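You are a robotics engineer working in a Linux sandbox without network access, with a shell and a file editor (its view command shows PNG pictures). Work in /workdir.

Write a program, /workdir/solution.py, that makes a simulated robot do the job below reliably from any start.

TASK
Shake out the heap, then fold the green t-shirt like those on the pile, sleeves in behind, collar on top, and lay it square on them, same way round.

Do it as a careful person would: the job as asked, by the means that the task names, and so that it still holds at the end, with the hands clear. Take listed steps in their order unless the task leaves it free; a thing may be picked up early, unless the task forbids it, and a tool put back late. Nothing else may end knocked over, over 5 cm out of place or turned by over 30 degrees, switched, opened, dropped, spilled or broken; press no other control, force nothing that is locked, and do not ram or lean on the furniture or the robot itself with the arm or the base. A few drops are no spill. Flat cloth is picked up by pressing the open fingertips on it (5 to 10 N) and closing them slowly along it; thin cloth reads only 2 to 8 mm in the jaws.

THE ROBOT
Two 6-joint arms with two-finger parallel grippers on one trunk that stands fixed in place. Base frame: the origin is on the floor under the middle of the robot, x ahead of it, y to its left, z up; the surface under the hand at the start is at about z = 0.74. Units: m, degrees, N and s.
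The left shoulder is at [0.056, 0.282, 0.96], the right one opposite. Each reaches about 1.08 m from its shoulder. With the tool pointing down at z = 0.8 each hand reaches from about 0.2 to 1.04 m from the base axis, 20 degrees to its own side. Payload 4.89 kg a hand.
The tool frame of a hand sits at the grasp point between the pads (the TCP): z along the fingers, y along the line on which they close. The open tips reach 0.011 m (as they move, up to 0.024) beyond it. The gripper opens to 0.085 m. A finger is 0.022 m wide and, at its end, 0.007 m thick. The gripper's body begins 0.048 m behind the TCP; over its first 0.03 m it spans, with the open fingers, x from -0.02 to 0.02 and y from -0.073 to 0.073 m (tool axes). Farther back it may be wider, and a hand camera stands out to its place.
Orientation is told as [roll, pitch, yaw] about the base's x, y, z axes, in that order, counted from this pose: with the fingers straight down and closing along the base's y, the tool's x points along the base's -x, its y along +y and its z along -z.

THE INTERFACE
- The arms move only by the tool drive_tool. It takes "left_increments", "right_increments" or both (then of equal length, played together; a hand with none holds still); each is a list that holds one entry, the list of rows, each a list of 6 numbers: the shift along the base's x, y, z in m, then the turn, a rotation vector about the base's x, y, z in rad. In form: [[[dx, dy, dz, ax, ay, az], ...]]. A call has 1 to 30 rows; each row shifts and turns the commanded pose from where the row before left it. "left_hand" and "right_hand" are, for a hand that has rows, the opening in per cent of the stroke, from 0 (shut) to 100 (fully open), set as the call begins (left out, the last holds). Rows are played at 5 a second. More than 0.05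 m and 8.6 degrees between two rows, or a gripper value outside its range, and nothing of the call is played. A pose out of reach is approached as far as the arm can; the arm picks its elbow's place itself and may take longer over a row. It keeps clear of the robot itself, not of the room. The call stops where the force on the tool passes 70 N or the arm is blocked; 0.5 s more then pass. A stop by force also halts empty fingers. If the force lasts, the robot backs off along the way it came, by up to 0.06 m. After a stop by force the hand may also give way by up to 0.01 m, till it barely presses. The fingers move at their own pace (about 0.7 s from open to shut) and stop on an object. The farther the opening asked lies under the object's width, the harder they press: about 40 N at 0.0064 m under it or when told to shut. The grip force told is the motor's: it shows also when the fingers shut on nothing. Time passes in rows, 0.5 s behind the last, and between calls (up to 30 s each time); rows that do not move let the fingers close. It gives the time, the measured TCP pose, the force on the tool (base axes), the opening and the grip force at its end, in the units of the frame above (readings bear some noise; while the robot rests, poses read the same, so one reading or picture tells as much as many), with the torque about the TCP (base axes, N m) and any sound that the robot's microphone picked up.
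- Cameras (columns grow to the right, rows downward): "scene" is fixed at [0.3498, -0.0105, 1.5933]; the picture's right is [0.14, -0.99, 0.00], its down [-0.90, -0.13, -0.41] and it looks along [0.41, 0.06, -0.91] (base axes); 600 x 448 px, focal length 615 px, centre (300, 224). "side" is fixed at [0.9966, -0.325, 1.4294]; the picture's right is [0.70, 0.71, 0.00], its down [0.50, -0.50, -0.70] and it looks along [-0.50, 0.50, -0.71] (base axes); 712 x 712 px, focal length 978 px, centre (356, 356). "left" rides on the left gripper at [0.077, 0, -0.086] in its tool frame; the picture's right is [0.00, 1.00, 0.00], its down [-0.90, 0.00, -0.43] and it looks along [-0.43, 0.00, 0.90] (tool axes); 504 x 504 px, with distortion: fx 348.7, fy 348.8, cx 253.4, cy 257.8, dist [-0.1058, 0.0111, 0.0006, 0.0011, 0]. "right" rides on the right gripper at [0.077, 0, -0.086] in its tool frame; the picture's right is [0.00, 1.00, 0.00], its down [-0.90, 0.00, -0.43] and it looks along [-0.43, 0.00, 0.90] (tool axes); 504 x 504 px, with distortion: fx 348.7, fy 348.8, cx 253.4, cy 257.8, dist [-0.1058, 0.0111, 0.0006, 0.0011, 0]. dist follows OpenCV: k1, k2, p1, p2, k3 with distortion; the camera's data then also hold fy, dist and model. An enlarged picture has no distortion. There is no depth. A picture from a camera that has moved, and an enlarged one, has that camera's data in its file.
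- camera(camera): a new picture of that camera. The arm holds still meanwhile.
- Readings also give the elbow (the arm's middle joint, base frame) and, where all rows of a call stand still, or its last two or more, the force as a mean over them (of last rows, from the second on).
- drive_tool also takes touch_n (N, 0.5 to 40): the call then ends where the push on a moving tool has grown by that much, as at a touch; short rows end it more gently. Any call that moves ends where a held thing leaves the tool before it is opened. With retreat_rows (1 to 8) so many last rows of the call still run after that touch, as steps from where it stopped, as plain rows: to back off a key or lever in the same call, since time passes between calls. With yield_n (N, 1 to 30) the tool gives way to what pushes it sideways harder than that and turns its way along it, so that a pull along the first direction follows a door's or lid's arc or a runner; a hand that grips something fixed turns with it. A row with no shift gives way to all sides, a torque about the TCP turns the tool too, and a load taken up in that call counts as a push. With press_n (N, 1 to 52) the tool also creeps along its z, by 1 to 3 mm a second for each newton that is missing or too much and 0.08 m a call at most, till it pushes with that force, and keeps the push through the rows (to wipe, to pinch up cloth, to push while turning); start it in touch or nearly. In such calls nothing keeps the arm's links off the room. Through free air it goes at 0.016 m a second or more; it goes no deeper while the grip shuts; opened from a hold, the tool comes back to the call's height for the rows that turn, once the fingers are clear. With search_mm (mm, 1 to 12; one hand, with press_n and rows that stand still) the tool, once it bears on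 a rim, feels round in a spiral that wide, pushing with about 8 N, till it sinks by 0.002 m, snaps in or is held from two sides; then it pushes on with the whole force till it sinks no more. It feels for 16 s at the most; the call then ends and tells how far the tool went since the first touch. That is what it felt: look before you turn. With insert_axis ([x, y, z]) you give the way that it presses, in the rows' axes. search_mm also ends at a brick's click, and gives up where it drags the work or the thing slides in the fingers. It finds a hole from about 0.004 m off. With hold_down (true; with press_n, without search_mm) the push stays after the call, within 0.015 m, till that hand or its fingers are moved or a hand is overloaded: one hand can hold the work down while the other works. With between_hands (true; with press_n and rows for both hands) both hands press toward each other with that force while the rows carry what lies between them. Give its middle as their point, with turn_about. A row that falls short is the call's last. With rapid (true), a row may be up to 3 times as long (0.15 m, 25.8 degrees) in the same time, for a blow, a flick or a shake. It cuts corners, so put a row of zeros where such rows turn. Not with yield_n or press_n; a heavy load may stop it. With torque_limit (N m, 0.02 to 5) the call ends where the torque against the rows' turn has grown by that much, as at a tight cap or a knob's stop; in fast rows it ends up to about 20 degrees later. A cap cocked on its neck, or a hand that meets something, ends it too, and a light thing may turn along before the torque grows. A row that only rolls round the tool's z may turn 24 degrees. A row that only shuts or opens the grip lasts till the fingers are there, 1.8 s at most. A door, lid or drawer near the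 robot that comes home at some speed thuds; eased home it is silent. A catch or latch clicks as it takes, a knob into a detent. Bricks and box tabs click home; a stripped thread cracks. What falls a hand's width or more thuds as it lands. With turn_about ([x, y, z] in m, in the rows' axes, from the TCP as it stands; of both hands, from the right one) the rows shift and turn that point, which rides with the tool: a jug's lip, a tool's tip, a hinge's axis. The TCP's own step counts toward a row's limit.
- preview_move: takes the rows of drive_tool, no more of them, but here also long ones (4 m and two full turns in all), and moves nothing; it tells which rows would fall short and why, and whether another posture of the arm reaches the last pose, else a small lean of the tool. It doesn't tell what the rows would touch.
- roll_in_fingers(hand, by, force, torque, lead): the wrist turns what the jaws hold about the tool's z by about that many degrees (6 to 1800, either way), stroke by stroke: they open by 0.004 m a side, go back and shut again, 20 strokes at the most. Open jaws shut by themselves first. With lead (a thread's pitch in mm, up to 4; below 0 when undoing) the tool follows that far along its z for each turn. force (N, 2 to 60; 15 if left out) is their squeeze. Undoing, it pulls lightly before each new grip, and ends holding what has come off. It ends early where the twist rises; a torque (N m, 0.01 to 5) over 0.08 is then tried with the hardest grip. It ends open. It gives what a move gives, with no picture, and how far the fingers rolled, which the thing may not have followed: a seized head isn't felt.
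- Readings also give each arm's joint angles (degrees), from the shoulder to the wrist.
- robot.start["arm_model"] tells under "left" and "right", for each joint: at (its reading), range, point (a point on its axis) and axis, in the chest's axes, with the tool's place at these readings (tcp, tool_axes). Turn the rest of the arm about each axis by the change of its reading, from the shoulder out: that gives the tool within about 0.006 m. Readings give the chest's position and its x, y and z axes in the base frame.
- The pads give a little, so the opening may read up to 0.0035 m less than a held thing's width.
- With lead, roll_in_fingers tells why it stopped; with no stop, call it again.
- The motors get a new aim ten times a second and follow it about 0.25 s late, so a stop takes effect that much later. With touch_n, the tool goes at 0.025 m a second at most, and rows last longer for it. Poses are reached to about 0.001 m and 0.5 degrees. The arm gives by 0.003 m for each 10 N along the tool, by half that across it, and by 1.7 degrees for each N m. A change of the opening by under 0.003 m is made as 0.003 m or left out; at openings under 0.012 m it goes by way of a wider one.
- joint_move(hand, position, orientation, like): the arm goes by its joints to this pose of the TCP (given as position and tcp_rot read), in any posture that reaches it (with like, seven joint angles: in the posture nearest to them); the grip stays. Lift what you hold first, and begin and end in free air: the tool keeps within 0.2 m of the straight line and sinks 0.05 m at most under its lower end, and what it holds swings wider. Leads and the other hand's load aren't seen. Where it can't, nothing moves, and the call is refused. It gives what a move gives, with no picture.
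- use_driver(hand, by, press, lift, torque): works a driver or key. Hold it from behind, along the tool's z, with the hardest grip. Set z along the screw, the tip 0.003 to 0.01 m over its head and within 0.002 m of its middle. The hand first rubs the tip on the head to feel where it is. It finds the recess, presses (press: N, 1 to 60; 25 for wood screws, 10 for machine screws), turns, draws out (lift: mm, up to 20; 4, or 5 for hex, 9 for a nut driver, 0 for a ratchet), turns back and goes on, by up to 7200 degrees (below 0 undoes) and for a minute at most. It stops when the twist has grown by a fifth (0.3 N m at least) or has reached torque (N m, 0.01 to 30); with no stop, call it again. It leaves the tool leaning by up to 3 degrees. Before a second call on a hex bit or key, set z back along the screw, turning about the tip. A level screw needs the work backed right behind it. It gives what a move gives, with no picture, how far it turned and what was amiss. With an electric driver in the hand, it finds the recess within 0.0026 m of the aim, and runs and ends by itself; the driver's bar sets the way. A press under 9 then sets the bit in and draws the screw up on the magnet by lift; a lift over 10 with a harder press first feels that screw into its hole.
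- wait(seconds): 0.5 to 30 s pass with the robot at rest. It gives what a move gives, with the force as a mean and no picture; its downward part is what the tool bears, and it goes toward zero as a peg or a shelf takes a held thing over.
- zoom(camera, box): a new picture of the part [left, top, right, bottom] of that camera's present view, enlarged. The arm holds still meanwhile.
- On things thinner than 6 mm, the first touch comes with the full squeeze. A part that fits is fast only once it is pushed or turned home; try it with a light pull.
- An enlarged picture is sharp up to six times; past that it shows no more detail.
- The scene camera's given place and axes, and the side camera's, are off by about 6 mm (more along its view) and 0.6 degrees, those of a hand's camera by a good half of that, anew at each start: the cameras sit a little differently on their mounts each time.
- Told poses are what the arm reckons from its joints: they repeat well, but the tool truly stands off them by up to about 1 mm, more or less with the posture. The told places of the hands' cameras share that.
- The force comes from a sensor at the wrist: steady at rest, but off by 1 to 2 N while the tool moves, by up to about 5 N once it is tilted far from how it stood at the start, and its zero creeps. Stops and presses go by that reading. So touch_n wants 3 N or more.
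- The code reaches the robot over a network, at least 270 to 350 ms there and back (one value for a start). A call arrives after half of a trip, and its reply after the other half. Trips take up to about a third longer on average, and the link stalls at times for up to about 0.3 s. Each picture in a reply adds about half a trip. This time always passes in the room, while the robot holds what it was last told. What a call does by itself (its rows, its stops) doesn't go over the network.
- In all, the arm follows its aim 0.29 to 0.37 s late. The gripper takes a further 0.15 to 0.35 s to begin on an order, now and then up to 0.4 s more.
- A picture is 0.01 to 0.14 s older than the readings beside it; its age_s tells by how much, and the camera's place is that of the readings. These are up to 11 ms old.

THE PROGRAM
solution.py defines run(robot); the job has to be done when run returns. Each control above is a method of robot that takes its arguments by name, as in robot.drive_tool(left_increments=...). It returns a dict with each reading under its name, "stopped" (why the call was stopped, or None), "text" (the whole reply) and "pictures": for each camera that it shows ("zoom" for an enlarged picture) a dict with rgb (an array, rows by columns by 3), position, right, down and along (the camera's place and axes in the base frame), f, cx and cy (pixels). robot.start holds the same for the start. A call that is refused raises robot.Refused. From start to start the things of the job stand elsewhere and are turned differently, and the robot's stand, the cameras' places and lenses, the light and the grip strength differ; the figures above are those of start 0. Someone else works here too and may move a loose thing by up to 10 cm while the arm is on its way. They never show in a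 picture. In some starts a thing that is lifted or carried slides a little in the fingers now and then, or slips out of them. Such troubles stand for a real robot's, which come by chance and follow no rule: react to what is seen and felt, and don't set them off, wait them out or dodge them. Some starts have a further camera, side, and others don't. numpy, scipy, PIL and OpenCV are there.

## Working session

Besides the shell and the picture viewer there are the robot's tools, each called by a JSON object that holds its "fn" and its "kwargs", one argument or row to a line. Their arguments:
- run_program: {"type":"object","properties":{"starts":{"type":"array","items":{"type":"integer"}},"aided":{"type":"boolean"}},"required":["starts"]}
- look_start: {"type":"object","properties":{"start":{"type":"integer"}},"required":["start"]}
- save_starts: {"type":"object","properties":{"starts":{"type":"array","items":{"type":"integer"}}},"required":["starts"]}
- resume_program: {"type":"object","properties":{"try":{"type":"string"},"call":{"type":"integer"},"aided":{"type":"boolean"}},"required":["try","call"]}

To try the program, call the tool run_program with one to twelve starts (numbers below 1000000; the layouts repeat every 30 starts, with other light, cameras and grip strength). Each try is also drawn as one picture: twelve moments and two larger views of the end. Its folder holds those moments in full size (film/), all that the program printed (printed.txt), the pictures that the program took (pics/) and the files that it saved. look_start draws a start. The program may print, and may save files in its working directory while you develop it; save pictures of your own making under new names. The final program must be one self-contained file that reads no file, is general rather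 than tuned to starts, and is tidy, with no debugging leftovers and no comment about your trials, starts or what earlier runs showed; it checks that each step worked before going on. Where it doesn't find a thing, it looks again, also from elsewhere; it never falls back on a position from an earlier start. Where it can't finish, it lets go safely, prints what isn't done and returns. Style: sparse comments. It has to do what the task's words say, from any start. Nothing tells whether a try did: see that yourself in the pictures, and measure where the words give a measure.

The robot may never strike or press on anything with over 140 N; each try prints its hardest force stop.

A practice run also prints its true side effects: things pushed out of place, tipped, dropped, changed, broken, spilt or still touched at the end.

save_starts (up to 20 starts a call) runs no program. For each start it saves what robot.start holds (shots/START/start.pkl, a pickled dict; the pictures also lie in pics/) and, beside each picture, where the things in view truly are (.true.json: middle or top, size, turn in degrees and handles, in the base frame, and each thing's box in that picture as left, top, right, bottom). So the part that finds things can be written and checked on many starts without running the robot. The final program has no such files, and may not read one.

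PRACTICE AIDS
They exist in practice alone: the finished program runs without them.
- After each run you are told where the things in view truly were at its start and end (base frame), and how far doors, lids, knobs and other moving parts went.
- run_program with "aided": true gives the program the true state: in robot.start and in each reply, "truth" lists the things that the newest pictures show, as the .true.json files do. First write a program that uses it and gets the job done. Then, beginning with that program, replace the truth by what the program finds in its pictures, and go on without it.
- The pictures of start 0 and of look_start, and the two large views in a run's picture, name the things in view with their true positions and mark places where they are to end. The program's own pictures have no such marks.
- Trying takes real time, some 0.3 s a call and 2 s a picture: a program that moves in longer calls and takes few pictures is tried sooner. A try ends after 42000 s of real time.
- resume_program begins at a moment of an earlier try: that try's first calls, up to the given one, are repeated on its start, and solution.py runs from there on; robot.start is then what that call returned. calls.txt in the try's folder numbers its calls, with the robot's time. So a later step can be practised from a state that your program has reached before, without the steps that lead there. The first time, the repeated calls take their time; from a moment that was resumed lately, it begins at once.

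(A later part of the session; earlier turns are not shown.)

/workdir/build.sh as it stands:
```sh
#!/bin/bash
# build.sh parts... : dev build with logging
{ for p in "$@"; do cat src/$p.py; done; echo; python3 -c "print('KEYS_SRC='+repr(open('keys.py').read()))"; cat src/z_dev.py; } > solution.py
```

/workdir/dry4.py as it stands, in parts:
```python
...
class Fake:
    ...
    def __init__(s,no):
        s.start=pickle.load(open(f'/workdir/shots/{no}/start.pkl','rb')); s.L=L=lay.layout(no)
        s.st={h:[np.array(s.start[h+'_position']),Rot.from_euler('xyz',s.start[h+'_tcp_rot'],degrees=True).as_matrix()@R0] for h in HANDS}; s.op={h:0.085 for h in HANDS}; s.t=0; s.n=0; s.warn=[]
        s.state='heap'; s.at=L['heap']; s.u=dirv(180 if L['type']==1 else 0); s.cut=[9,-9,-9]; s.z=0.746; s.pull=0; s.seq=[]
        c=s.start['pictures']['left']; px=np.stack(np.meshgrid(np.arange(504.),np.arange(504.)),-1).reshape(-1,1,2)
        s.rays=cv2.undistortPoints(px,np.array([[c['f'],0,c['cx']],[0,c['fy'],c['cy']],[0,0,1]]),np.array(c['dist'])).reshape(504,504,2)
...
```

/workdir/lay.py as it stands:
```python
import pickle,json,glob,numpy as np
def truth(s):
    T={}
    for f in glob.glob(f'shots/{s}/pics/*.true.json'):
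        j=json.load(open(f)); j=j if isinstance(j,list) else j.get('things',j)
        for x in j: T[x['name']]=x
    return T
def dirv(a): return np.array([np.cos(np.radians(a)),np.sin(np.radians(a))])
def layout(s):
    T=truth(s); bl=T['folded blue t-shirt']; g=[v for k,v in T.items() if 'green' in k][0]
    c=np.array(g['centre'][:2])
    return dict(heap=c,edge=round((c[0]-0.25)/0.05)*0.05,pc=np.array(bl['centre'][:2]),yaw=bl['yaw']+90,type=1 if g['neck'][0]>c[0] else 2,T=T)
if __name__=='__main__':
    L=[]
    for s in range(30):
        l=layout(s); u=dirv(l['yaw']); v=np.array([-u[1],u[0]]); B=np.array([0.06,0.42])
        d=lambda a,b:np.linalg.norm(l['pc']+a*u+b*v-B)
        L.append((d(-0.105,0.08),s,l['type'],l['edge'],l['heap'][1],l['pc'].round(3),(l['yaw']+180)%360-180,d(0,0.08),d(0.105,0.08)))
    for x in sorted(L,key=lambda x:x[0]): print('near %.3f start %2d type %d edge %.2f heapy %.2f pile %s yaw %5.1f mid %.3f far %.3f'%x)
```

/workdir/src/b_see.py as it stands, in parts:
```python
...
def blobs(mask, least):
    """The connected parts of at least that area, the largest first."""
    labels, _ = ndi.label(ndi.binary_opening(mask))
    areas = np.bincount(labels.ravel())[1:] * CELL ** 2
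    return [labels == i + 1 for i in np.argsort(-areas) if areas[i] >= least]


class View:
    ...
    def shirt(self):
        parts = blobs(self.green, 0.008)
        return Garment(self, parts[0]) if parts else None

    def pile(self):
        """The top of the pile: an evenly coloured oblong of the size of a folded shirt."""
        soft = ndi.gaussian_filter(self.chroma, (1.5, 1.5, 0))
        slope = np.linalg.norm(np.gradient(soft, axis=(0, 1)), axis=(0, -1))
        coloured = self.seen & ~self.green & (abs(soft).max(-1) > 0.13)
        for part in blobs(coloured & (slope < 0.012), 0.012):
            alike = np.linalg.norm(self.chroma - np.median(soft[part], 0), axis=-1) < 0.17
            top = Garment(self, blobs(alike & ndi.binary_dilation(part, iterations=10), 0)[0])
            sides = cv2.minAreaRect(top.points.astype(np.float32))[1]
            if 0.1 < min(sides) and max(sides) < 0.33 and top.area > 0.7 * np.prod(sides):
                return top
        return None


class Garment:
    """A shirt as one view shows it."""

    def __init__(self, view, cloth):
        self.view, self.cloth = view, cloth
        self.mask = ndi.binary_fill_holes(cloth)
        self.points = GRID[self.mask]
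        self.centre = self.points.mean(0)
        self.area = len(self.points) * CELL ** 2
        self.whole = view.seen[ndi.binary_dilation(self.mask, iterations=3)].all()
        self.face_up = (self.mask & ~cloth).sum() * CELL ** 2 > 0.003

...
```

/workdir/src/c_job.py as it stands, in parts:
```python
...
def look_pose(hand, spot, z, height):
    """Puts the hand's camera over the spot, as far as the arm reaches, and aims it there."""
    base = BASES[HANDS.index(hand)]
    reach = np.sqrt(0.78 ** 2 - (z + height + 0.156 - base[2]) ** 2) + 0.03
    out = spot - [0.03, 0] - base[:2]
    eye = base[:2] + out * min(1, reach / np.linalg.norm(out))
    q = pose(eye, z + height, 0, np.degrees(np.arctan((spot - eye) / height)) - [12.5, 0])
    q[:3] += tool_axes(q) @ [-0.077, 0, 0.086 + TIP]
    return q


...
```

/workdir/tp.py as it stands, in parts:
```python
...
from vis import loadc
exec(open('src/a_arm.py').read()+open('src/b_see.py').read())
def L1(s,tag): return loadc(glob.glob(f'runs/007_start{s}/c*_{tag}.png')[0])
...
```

View /workdir/pics/v.png

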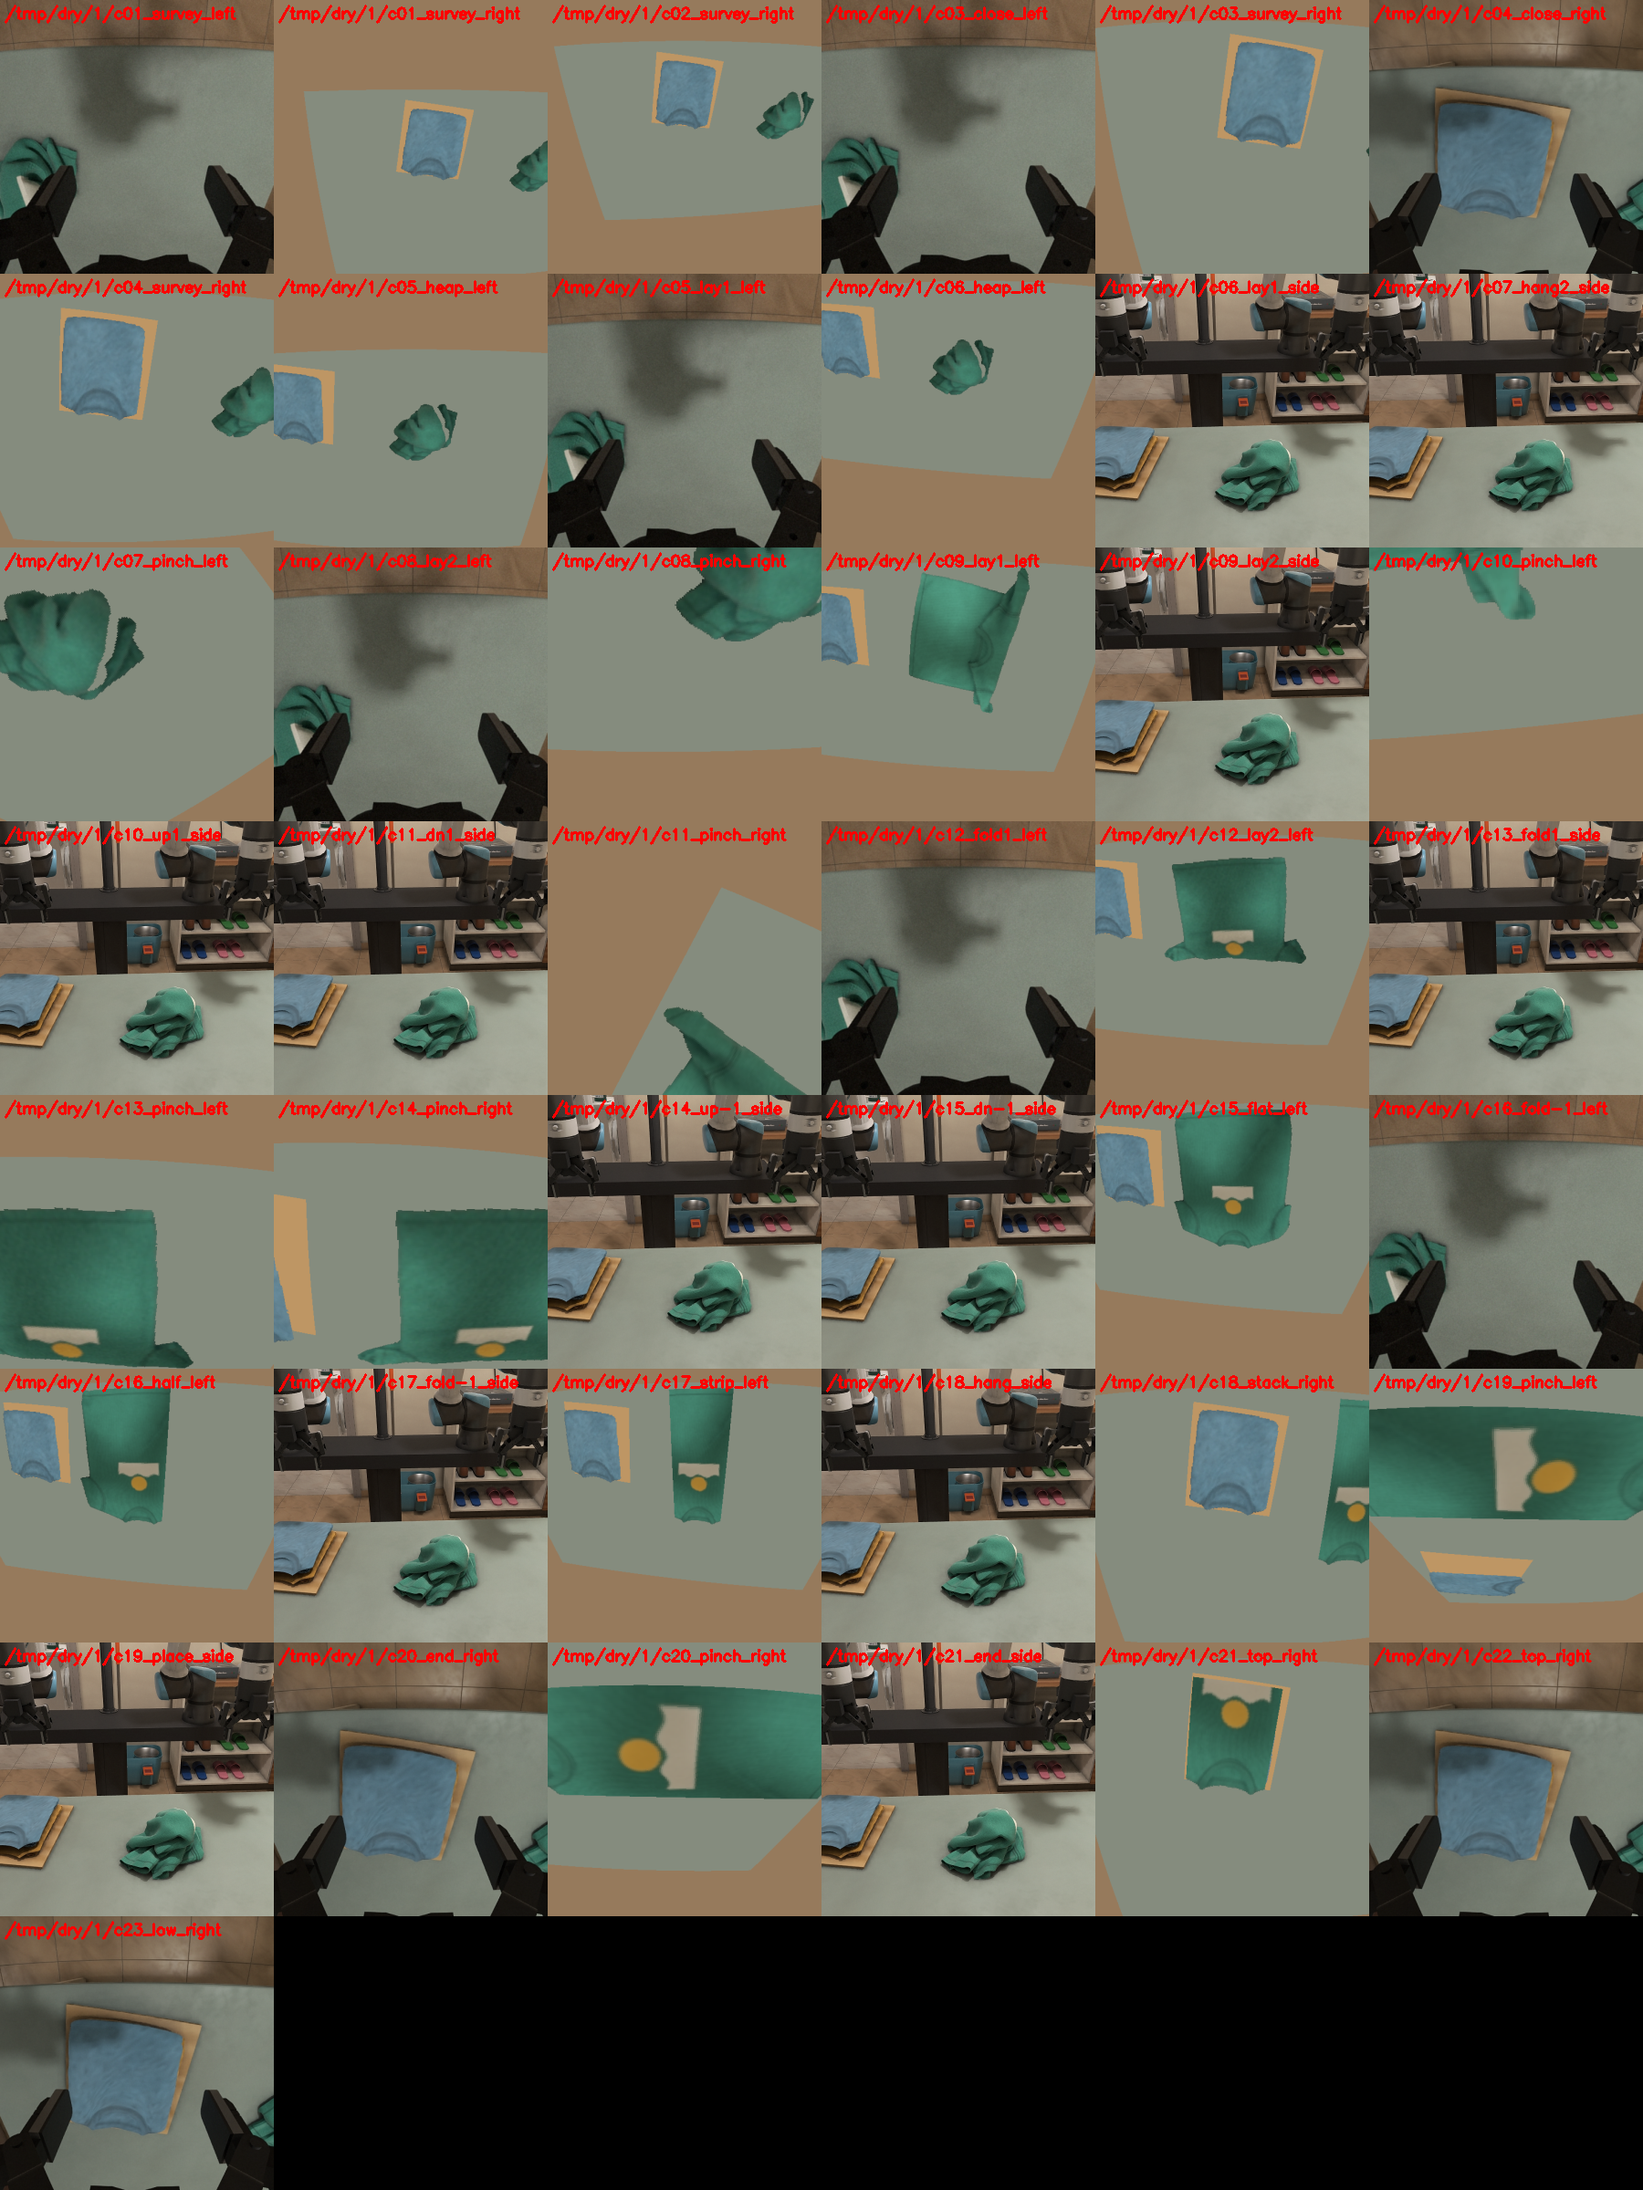

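```bash
cd /workdir; python3 - <<'E'
p='src/c_job.py'; t=open(p).read(); t=t.replace("- [12.5, 0])","- [17, 0])"); open(p,'w').write(t)
p='src/b_see.py'; t=open(p).read()
t=t.replace('''        parts = blobs(self.green, 0.008)
        return Garment(self, parts[0]) if parts else None''','''        green = ndi.binary_opening(self.green)
        parts = blobs(ndi.binary_closing(green, iterations=5), 0.008)
        return Garment(self, parts[0], green) if parts else None''')
t=t.replace('''top = Garment(self, blobs(alike & ndi.binary_dilation(part, iterations=10), 0)[0])''','''top = Garment(self, blobs(alike & ndi.binary_dilation(part, iterations=10), 0)[0], alike)''')
t=t.replace('''    def __init__(self, view, cloth):
        self.view, self.cloth = view, cloth
        self.mask = ndi.binary_fill_holes(cloth)
''','''    def __init__(self, view, region, colour):
        self.view, self.cloth = view, region & colour
        self.mask = ndi.binary_fill_holes(region)
''').replace("(self.mask & ~cloth)","(self.mask & ~colour)")
open(p,'w').write(t)
E
rm -rf /tmp/dry; python3 tp.py | grep cuffs | cut -c1-170; ./build.sh a_arm b_see c_job v_var; export OMP_NUM_THREADS=1 OPENBLAS_NUM_THREADS=1; (python3 dry4.py $(seq 0 14) > /tmp/d1.txt 2>&1 &  python3 dry4.py $(seq 15 29) > /tmp/d2.txt 2>&1; wait); cat /tmp/d1.txt /tmp/d2.txt | grep -v 'done  \[\]'| cut -c1-250; cat /tmp/d?.txt | wc -l
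```

```text
     cuffs [([47.0, -105.0], -76), ([-64.0, 88.0], 132)] heap hem None lay1 face False True hem err [[4.0, 3.0], [-5.0, 4.0]] cpu 0.8
     cuffs [([48.0, -107.0], -84), ([-67.0, 87.0], 130)] heap hem None lay1 face False True hem err [[3.0, 2.0], [-7.0, 3.0]] cpu 0.7
     cuffs [([52.0, -106.0], -80), ([-65.0, 89.0], 129)] heap hem None lay1 face False True hem err [[3.0, 2.0], [0.0, 4.0]] cpu 0.7
     cuffs [([54.0, -109.0], -84), ([-60.0, 84.0], 132)] heap hem None lay1 face False True hem err [[5.0, -2.0], [0.0, 2.0]] cpu 0.7
     cuffs [([48.0, -103.0], -82), ([-68.0, 90.0], 121)] heap hem None lay1 face True True hem err [[7.0, -5.0], [2.0, 1.0]] cpu 0.7
     cuffs [([52.0, -108.0], -84), ([-62.0, 86.0], 123)] heap hem None lay1 face False True hem err [[6.0, 0.0], [-3.0, 3.0]] cpu 0.7
     cuffs [([53.0, -102.0], -87), ([-60.0, 92.0], 122)] heap hem None lay1 face True True hem err [[-3.0, -4.0], [-9.0, -4.0]] cpu 0.7
     cuffs [([44.0, -102.0], -80), ([-66.0, 90.0], 120)] heap hem None lay1 face True True hem err [[5.0, -3.0], [-1.0, -1.0]] cpu 0.7
     cuffs [([51.0, -112.0], -87), ([-65.0, 83.0], 116)] heap hem None lay1 face True True hem err [[2.0, 4.0], [-1.0, 6.0]] cpu 0.7
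     cuffs [([50.0, -105.0], -85), ([-64.0, 90.0], 122)] heap hem None lay1 face True True hem err [[0.0, -6.0], [-3.0, -2.0]] cpu 0.7
     cuffs [([48.0, -107.0], -84), ([-66.0, 88.0], 132)] heap hem None lay1 face False True hem err [[2.0, -12.0], [-4.0, 3.0]] cpu 0.7
     cuffs [([47.0, -107.0], -81), ([-66.0, 86.0], 123)] heap hem None lay1 face True True hem err [[6.0, -2.0], [-3.0, 2.0]] cpu 0.7
2 t 6 calls 6 cpu 0.7  TROUBLE the pile is not to be seen whole at 6 []
10 t 130 calls 72 cpu 4.2 down.up.flat.half.strip.done  [(25, {'gap': np.float64(0.04)})]
12 t 6 calls 6 cpu 0.7  TROUBLE the pile is not to be seen whole at 6 []
14 t 5 calls 6 cpu 0.7  TROUBLE the pile is not to be seen whole at 6 []
15 t 5 calls 6 cpu 0.7  TROUBLE the pile is not to be seen whole at 6 []
18 t 6 calls 6 cpu 0.7  TROUBLE the pile is not to be seen whole at 6 []
22 t 131 calls 72 cpu 4.1 down.up.flat.half.strip.done  [(25, {'gap': np.float64(0.04)})]
30
```

```bash
cd /workdir && ls && cat build.sh && cat src/a_arm.py
```

```text
build.sh
dry.py
dry2.py
dry3.py
dry4.py
e1.py
e2.py
keys.py
lay.py
lib0.py
lib1.py
lib2.py
pics
runs
sheet.py
shots
solution.py
src
st1.py
start0
t2.py
t3.py
t4.py
t_plan.py
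tp.py
tv.py
vis.py
#!/bin/bash
# build.sh parts... : dev build with logging
{ for p in "$@"; do cat src/$p.py; done; echo; python3 -c "print('KEYS_SRC='+repr(open('keys.py').read()))"; cat src/z_dev.py; } > solution.py
"""Shakes out a t-shirt, folds it and lays it on the pile of folded ones."""
import itertools

import cv2
import numpy as np
from scipy import ndimage as ndi
from scipy.spatial.transform import Rotation

HANDS = ("left", "right")
SIDE = {"left": 1, "right": -1}
UP = np.array([0.0, 0.0, 1.0])
TOOL_DOWN = np.diag([-1.0, 1.0, -1.0])
TABLE = 0.74
TIP = 0.022
FAST = 0.12


class Trouble(Exception):
    """A step did not work out."""


def unit(v):
    return np.asarray(v, float) / np.linalg.norm(v)


def heading(v):
    return np.degrees(np.arctan2(v[1], v[0]))


def direction(degrees):
    return np.array([np.cos(np.radians(degrees)), np.sin(np.radians(degrees))])


def left_of(v):
    return np.array([-v[1], v[0]])


def wrap(degrees, period=360):
    return (degrees + period / 2) % period - period / 2


# ---- Arm model and path planning ----
# A pose is (x, y, z, lean x, lean y, yaw): the fingertips' place, the angles by which
# the fingers point toward +x and +y, and the turn about them.

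BASES = np.array([[0.06, 0.42, 0.96], [0.06, -0.42, 0.96]])
BALLS = np.array([.015, .027, .027, .035, .027, .043, .043, .043, .045, .045, .045, .045, .045,
                  .045, .045, .042, .042, .042, .042, .058, .058, .058, .053, .053, .053, .053,
                  .062, .065, .07])
STEP = np.array([0.01, 0.01, 0.01, 5.0, 5.0, 5.0])
FREE = np.array([0.7, 0.7, 0.7, 0.3, 0.3, 0.2, 0.0])
HELD = np.array([12.0, 12.0, 12.0, 0.5, 0.5, 0.4, 0.0])
LEVEL = np.array([30.0, 30.0, 30.0, 0.5, 0.5, 1.2, 300.0])
EXACT = np.array([30.0, 30.0, 30.0, 30.0, 30.0, 30.0, 0.0])


def tool_axes(q):
    flat = q.reshape(-1, 6)
    lean = Rotation.from_rotvec(flat[:, [4, 3, 3]] * [1, -1, 0], degrees=True)
    yaw = Rotation.from_rotvec(flat[:, 5:] * UP, degrees=True)
    return ((lean * yaw).as_matrix() @ TOOL_DOWN).reshape(q.shape[:-1] + (3, 3))


def measured_pose(reading, hand):
    turn = Rotation.from_euler("xyz", reading[hand + "_tcp_rot"], degrees=True)
    fingers = turn.apply(-UP)
    tip = np.array(reading[hand + "_position"]) + TIP * fingers
    sideways = np.hypot(*fingers[:2]) + 1e-9
    lean = fingers[:2] / sideways * np.degrees(np.arctan2(sideways, -fingers[2]))
    yaw = (Rotation.from_rotvec([-lean[1], lean[0], 0], degrees=True) * turn).as_rotvec(degrees=True)[2]
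    ahead = arm_heading(hand, tip)
    return np.r_[tip, lean, ahead + wrap(yaw - ahead)]


def arm_heading(hand, point):
    return heading(point[:2] - BASES[HANDS.index(hand), :2]) + 10 * SIDE[hand]


def arm_shape(q):
    """For poses (..., 2, 6): tool axes, stretch of the arms, wrist rolls and balls that cover them."""
    axes = tool_axes(q)
    x, y, z = axes[..., 0], axes[..., 1], axes[..., 2]
    tip = q[..., :3]
    wrist = tip - (0.242 + TIP) * z
    out = wrist - BASES
    sides = np.array([1, -1])
    offset = np.arcsin(np.minimum(1, 0.134 / np.hypot(out[..., 0], out[..., 1])))
    azimuth = np.arctan2(out[..., 1], out[..., 0]) + sides * offset
    normal = np.stack([-np.sin(azimuth), np.cos(azimuth), 0 * azimuth], -1)
    inward = -sides[:, None] * normal
    link = np.cross(z, normal)
    bend = np.linalg.norm(link, axis=-1)
    link /= bend[..., None]
    roll = np.degrees(np.arctan2((np.cross(link, x) * z).sum(-1), -(x * link).sum(-1)))
    roll = wrap(roll - q[..., 5] + np.degrees(azimuth)) + q[..., 5] - np.degrees(azimuth)
    joint = wrist - 0.1 * link - 0.134 * inward
    stretch = np.linalg.norm(joint - BASES, axis=-1)
    line = (joint - BASES) / stretch[..., None]
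    span = np.clip(stretch, 0.1, 0.812)[..., None]
    along = (span ** 2 + 0.425 ** 2 - 0.392 ** 2) / (2 * span)
    upper = along * line + np.sqrt(np.maximum(0, 0.425 ** 2 - along ** 2)) * np.cross(line, normal)
    elbow = BASES + upper
    balls = [tip - 0.02 * z, tip - 0.075 * z + 0.035 * y, tip - 0.075 * z - 0.035 * y,
             tip - 0.118 * z + 0.08 * x, tip - 0.14 * z - 0.05 * x]
    balls += [wrist + k * z for k in (0.135, 0.09, 0.045, -0.02)]
    balls += [wrist - k * link for k in (-0.01, 0.05, 0.11)]
    balls += [joint + k * inward for k in (0.09, 0.04, -0.013)]
    balls += [joint + k * (elbow - joint) for k in (0.17, 0.36, 0.55, 0.74)]
    balls += [elbow + k * inward for k in (0.027, 0.09, 0.147)]
    balls += [BASES + k * upper + 0.138 * inward for k in (0.82, 0.64, 0.46, 0.28)]
    balls += [BASES + 0.15 * inward, BASES + 0.05 * inward, BASES - 0.09 * UP + 0 * inward]
    return axes, stretch, roll, bend, np.stack(balls, -2)


def distances(a, b):
    squares = (a * a).sum(-1)[..., None] + (b * b).sum(-1)[..., None, :] - 2 * a @ b.swapaxes(-1, -2)
    return np.sqrt(np.maximum(squares, 0))


def gaps(balls):
    """Gaps between the arms, between each hand and its own upper arm, and to the camera's mast."""
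    between = distances(balls[..., 0, :, :], balls[..., 1, :, :]) - BALLS - BALLS[:, None]
    own = distances(balls[..., :12, :], balls[..., 23:, :]) - BALLS[23:] - BALLS[:12, None]
    mast = np.hypot(balls[..., 0] - 0.02, balls[..., 1]) - BALLS - 0.04
    return np.concatenate([g.reshape(balls.shape[:-3] + (-1,)) for g in (between, own, mast)], -1)


def faults(q, level):
    """How far poses are from being reachable, clear of the table and clear of each other."""
    axes, stretch, roll, bend, balls = arm_shape(q)
    low = (balls[..., 1:, 2] - BALLS[1:]).min(-1)
    tight = np.linalg.norm(balls[..., 9, :2] - BASES[:, :2], axis=-1)
    over = np.concatenate([700 * (stretch - 0.79), 700 * (0.17 - stretch), 700 * (0.2 - tight), abs(roll) - 160,
                           900 * (TABLE + 0.012 - low), 60 * (0.45 - bend)], -1)
    crowd = 500 * np.sqrt((np.maximum(0, 0.05 - gaps(balls)) ** 2).sum(-1))
    return np.concatenate([np.maximum(0, over), crowd[..., None], level * axes[..., 2, 1]], -1)


def relax(wish, weight, guess):
    """The poses (n, 2, 6) nearest to the wished ones that the arms can take, and their cost."""
    n = len(wish)
    pull = weight[..., :6].reshape(n, 12).copy()
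    pull[0] = 1e3
    slope = np.kron(np.diff(np.eye(n), axis=0), np.diag(np.tile([1.0, 1.0, 1.0, 1.2, 1.2, 1.0], 2)))
    spring = np.diag(pull.ravel() ** 2) + slope.T @ slope
    probes = np.vstack([np.zeros(12), 0.02 * np.eye(12)])[:, None]

    def poses(shift):
        return wish + shift.reshape(shift.shape[:-1] + (2, 6)) * STEP

    def residual(shift):
        return faults(poses(shift), weight[..., 6]) * (np.arange(n) > 0)[:, None]

    def cost(shift):
        return shift.ravel() @ spring @ shift.ravel() + (residual(shift) ** 2).sum()

    shift, damping = ((guess - wish) / STEP).reshape(n, 12), 1.0
    best = cost(shift)
    for _ in range(40):
        if best < 0.05:
            break
        r = residual(shift + probes)
        jacobian = (r[1:] - r[0]).transpose(1, 2, 0) / 0.02
        matrix, gradient = spring.copy(), spring @ shift.ravel()
        for i, j in enumerate(jacobian):
            block = slice(12 * i, 12 * i + 12)
            matrix[block, block] += j.T @ j
            gradient[block] += j.T @ r[0, i]
        for _ in range(7):
            trial = shift - np.linalg.solve(matrix + damping * np.eye(12 * n), gradient).reshape(n, 12)
            value = cost(trial)
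            if value < best:
                break
            damping = 5 * damping + 0.1
        else:
            break
        gain, shift, best, damping = best - value, trial, value, damping / 4
        if gain < 0.004 * best:
            break
    return poses(shift), best


def is_safe(poses):
    """Whether no pose is much nearer to a limit than allowed, or than the first one is."""
    excess = faults(poses, 0).max(-1)
    return excess.max() < max(14, excess[0] + 2)


def route(start, legs):
    """Poses, one a row, through the legs.

    A leg maps hands to (pose, weights) and may give its "pace" (m a row) or its "rows".
    """
    wish, weight, timing = [start], [np.stack([EXACT] * 2)], []
    firm = np.stack([HELD] * 2)
    for leg in legs:
        begin = wish[-1]
        goal = np.stack([leg[h][0] if h in leg else begin[i] for i, h in enumerate(HANDS)])
        loose = firm
        firm = np.stack([leg[h][1] if h in leg else firm[i] for i, h in enumerate(HANDS)])
        count = max(1, int(np.ceil(abs((goal - begin) / STEP / [8, 8, 8, 4, 4, 6]).max())))
        for k in range(1, count + 1):
            wish.append(begin + (goal - begin) * k / count)
            weight.append(firm if k == count else np.minimum(firm, loose))
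            timing.append((leg.get("pace", FAST if "rows" in leg else 0.047), leg.get("rows", 0) / count))
    wish, weight, found = np.array(wish), np.array(weight), []
    for lean in (None, [[0, 0], [0, 0]], [[0, -35], [0, 15]]):
        guess = wish.copy()
        if lean is not None:
            guess[1:, :, 3:5] = lean
        knots, cost = relax(wish, weight, guess)
        found.append((cost + 1e4 * (not is_safe(rows_along(knots, timing))), knots))
        if found[-1][0] < 12 * len(wish):
            break
    cost, knots = min(found, key=lambda entry: entry[0])
    if cost >= 1e4:
        raise Trouble("the arms cannot take that way")
    return rows_along(knots, timing)


def steps_between(poses):
    """The TCPs' shifts and turns from pose to pose."""
    axes = tool_axes(poses)
    turns = axes[1:] @ axes[:-1].swapaxes(-1, -2)
    turns = Rotation.from_matrix(turns.reshape(-1, 3, 3)).as_rotvec().reshape(-1, 2, 3)
    return np.concatenate([np.diff(poses[..., :3] - TIP * axes[..., 2], axis=0), turns], -1)


def rows_along(knots, timing):
    """Poses, one a row, that run along the knots."""
    steps = steps_between(knots)
    shift = np.linalg.norm(steps[..., :3], axis=-1).max(1)
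    turn = np.degrees(np.linalg.norm(steps[..., 3:], axis=-1)).max(1)
    pace, least = np.array(timing).T
    need = np.max([shift / pace, turn / np.where(pace > 0.05, 15.0, 7.8), least + 1e-6], axis=0)
    clock = np.r_[0, np.cumsum(need)]
    times = np.linspace(0, clock[-1], max(1, int(np.ceil(clock[-1] - 0.01))) + 1)
    flat = knots.reshape(len(knots), 12)
    return np.stack([np.interp(times, clock, column) for column in flat.T], -1).reshape(-1, 2, 6)


def pose(point, z, yaw=0.0, lean=(0.0, 0.0)):
    return np.r_[point[:2], z, lean, yaw]


def raised(q, height):
    return q + np.r_[0, 0, height, 0, 0, 0]


class Arms:
    def __init__(self, robot):
        self.robot = robot
        self.note(robot.start)

    def note(self, reading):
        self.reading = reading
        self.poses = np.stack([measured_pose(reading, h) for h in HANDS])
        self.at = dict(zip(HANDS, self.poses))

    def opening(self, hand):
        return self.reading[hand + "_opening"]

    def play(self, poses, jaws, **options):
        """Runs through the poses; jaws maps hands to openings in m."""
        rows = steps_between(poses)
        used = [h for i, h in enumerate(HANDS) if h in jaws or abs(rows[:, i].cumsum(0)).max() > 5e-4] or HANDS
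        if np.linalg.norm(rows[..., :3], axis=-1).max() > 0.0495 or np.linalg.norm(rows[..., 3:], axis=-1).max() > 0.149:
            options["rapid"] = True
        for first in range(0, len(rows), 30):
            call = {h + "_increments": [rows[first:first + 30, HANDS.index(h)].tolist()] for h in used}
            if first == 0:
                call.update({h + "_hand": min(100.0, w / 0.00085) for h, w in jaws.items()})
            self.note(self.robot.drive_tool(**call, **options))
            if self.reading["stopped"]:
                break
        return self.reading["stopped"]

    def move(self, *legs, jaws=None):
        poses = route(self.poses, legs)
        stopped = self.play(poses, jaws or {})
        if stopped:
            raise Trouble(stopped)
        if np.linalg.norm(self.poses[:, :3] - poses[-1, :, :3], axis=-1).max() > 0.02:
            raise Trouble("a hand fell short of its aim")

    def nudge(self, shifts, rows, rest=0, jaws=None, **options):
        """Shifts hands in a straight line, for moves that end by touch or that press."""
        shift = np.array([np.r_[shifts.get(h, np.zeros(3)), 0, 0, 0] for h in HANDS])
        parts = np.minimum(1, np.arange(rows + rest + 1) / rows)
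        return self.play(self.poses + parts[:, None, None] * shift, jaws or {}, **options)

    def picture(self, camera):
        return self.robot.camera(camera=camera)["pictures"][camera]
```

```bash
cd /workdir && cat src/b_see.py
```

```text
# ---- Seeing ----

CELL = 0.002
GRID = np.stack(np.meshgrid(np.arange(0.1, 1.26, CELL), np.arange(-0.76, 0.76, CELL), indexing="ij"), -1)
COLLAR_RADIUS = 0.058


def project(camera, points):
    d = points - np.asarray(camera["position"])
    depth = np.maximum(d @ np.asarray(camera["along"]), 1e-3)
    x, y = d @ np.asarray(camera["right"]) / depth, d @ np.asarray(camera["down"]) / depth
    k1, k2, p1, p2, k3 = camera.get("dist", np.zeros(5))
    r2 = np.minimum(x * x + y * y, 1.6)
    gain = 1 + r2 * (k1 + r2 * (k2 + r2 * k3))
    x, y = x * gain + 2 * p1 * x * y + p2 * (r2 + 2 * x * x), y * gain + p1 * (r2 + 2 * y * y) + 2 * p2 * x * y
    return camera["cx"] + camera["f"] * x, camera["cy"] + camera.get("fy", camera["f"]) * y


def sample(layer, points):
    index = np.clip(np.rint((points - GRID[0, 0]) / CELL).astype(int), 0, np.array(layer.shape[:2]) - 1)
    return layer[index[..., 0], index[..., 1]]


def patch(origin, axis, along, across):
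    """A grid of points that spans the given ranges along an axis and to its left."""
    a, b = np.meshgrid(np.arange(*along, 2 * CELL), np.arange(*across, 2 * CELL))
    return origin + a.reshape(-1, 1) * axis + b.reshape(-1, 1) * left_of(axis)


def blobs(mask, least):
    """The connected parts of at least that area, the largest first."""
    labels, _ = ndi.label(ndi.binary_opening(mask))
    areas = np.bincount(labels.ravel())[1:] * CELL ** 2
    return [labels == i + 1 for i in np.argsort(-areas) if areas[i] >= least]


class View:
    """A hand camera's picture laid flat on the plane at height z, its colours told against the table's."""

    def __init__(self, camera, z):
        self.camera, self.z = camera, z
        column, row = project(camera, np.concatenate([GRID, np.full(GRID.shape[:2] + (1,), z)], -1))
        smooth = cv2.GaussianBlur(camera["rgb"].astype(np.float32), (0, 0), 0.7)
        rgb = cv2.remap(smooth, column.astype(np.float32), row.astype(np.float32), cv2.INTER_LINEAR)
        across, down = abs(column / smooth.shape[1] - 0.5), row / smooth.shape[0]
        fingers = (down > 0.9) | ((across > 0.2) & (down > 0.59))
        self.seen = (across < 0.495) & (down > 0.005) & ~fingers
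        self.light = np.log(rgb[..., 1] + 4)
        chroma = self.light[..., None] - np.log(rgb[..., ::2] + 4)
        grey = self.seen & (abs(chroma - [0.05, 0.08]).max(-1) < 0.13) & (rgb[..., 1] > 60)
        self.chroma = chroma - (np.median(chroma[grey], 0) if grey.any() else [0.05, 0.1])
        self.green = self.seen & (self.chroma[..., 0] > 0.27) & (self.chroma[..., 1] > -0.07)
        self.table = self.seen & (abs(ndi.uniform_filter(self.chroma, (3, 3, 1))).max(-1) < 0.1) & (rgb[..., 1] > 45)

    def near_edge(self):
        """The x up to which the table is seen to come toward the robot."""
        top = blobs(self.table, 0)[0]
        return np.median(GRID[top.argmax(0)[top.sum(0) > 50], 0, 0])

    def shirt(self):
        green = ndi.binary_opening(self.green)
        parts = blobs(ndi.binary_closing(green, iterations=5), 0.008)
        return Garment(self, parts[0], green) if parts else None

    def pile(self):
        """The top of the pile: an evenly coloured oblong of the size of a folded shirt."""
        soft = ndi.gaussian_filter(self.chroma, (1.5, 1.5, 0))
        slope = np.linalg.norm(np.gradient(soft, axis=(0, 1)), axis=(0, -1))
        coloured = self.seen & ~self.green & (abs(soft).max(-1) > 0.13)
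        for part in blobs(coloured & (slope < 0.012), 0.012):
            alike = np.linalg.norm(self.chroma - np.median(soft[part], 0), axis=-1) < 0.17
            top = Garment(self, blobs(alike & ndi.binary_dilation(part, iterations=10), 0)[0], alike)
            sides = cv2.minAreaRect(top.points.astype(np.float32))[1]
            if 0.1 < min(sides) and max(sides) < 0.33 and top.area > 0.7 * np.prod(sides):
                return top
        return None


class Garment:
    """A shirt as one view shows it."""

    def __init__(self, view, region, colour):
        self.view, self.cloth = view, region & colour
        self.mask = ndi.binary_fill_holes(region)
        self.points = GRID[self.mask]
        self.centre = self.points.mean(0)
        self.area = len(self.points) * CELL ** 2
        self.whole = view.seen[ndi.binary_dilation(self.mask, iterations=3)].all()
        self.face_up = (self.mask & ~colour).sum() * CELL ** 2 > 0.003

    def span(self, origin, axis, band=0.005):
        """How far the outline reaches back and forth on the line along the axis."""
        offsets = self.points - origin
        reach = (offsets @ axis)[abs(offsets @ left_of(axis)) < band]
        if len(reach) < 5:
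            raise Trouble("the shirt is not where it should be")
        return np.percentile(reach, [0.5, 99.5])

    def corners(self):
        """The outline's convex corners, each with its outward direction."""
        outline = max(cv2.findContours(self.mask.astype(np.uint8), cv2.RETR_EXTERNAL, cv2.CHAIN_APPROX_NONE)[0], key=len)
        found = []
        for column, row in cv2.approxPolyDP(outline, 0.007 / CELL, True)[:, 0]:
            tip = GRID[row, column]
            near = self.points[np.linalg.norm(self.points - tip, axis=1) < 0.025]
            if len(near) * CELL ** 2 < 0.47 * np.pi * 0.025 ** 2:
                outward = unit(tip - near.mean(0))
                found.append((near[np.argsort(near @ outward)[-3:]].mean(0), outward))
        return found

    def hem(self):
        """The hem's corners, left and right as seen toward the collar, if the body lies flat."""
        best, score = None, 0.9
        for (left, _), (right, _) in itertools.permutations(self.corners(), 2):
            half = np.linalg.norm(left - right) / 2
            if not 0.13 < half < 0.175:
                continue
            middle, axis = (left + right) / 2, -left_of(unit(left - right))
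            body = patch(middle, axis, (0.015, 0.19), (0.02 - half, half - 0.02))
            around = (((-0.04, -0.02), (-half, half)), ((0, 0.15), (half + 0.035, half + 0.05)),
                      ((0, 0.15), (-half - 0.05, -half - 0.035)))
            fit = sample(self.mask, body).mean() - max(sample(self.mask, patch(middle, axis, *a)).mean() for a in around)
            if fit > score:
                best, score = (middle, axis), fit
        if best is None:
            return None
        middle, axis = best
        lower = self.points[(self.points - middle) @ axis < 0.06]
        return np.array([lower[np.argsort(lower @ (s * left_of(axis) - axis))[-3:]].mean(0) for s in (1, -1)])

    def collar(self, axis):
        """The centre of the collar seam's arc at the end that the axis points to, and how dark the arc is."""
        light = self.view.light
        seams = ndi.gaussian_filter(light, 4) - ndi.gaussian_filter(light, 1)
        seams = np.clip(seams, -0.04, 0.04) * ndi.binary_erosion(self.cloth, iterations=3)
        end = self.span(self.centre, axis, 0.06)[1]
        centres = patch(self.centre, axis, (end - 0.026, end + 0.018), (-0.07, 0.07))
        arc = direction(heading(-axis) + np.arange(-70, 71, 2.5)).T * COLLAR_RADIUS
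        darkness = sample(seams, centres[:, None] + arc).mean(1)
        return centres[darkness > 0.9 * darkness.max()].mean(0) if darkness.max() > 0 else centres.mean(0), darkness.max()


class Pile:
    """The place, size and heading of the pile's top shirt."""

    def __init__(self, top):
        self.z = top.view.z
        corners = cv2.boxPoints(cv2.minAreaRect(top.points.astype(np.float32)))
        axis = unit(max(corners[1] - corners[0], corners[2] - corners[1], key=np.linalg.norm))
        axis = max(axis, -axis, key=lambda a: top.collar(a)[1])
        levels = np.linspace(-0.07, 0.07, 8)
        sides = np.array([top.span(top.centre + k * axis, left_of(axis)) for k in levels])
        slope, shift = np.polyfit(levels, sides.mean(1), 1)
        self.axis = unit(axis + slope * left_of(axis))
        middle = top.centre + shift * left_of(axis)
        back, front = top.span(middle, self.axis, 0.07)
        self.centre = middle + (back + front) / 2 * self.axis
        self.length, self.width = front - back, np.median(sides[:, 1] - sides[:, 0])


def height_between(first, second):
    """The height of a flat thing that two views show from different places."""
    eyes = np.array([g.view.camera["position"] for g in (first, second)])
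    rays = np.array([np.r_[g.centre, g.view.z] for g in (first, second)]) - eyes
    lengths = np.linalg.lstsq(rays.T * [1, -1], eyes[1] - eyes[0], rcond=None)[0]
    return (eyes + lengths[:, None] * rays)[:, 2].mean()
```

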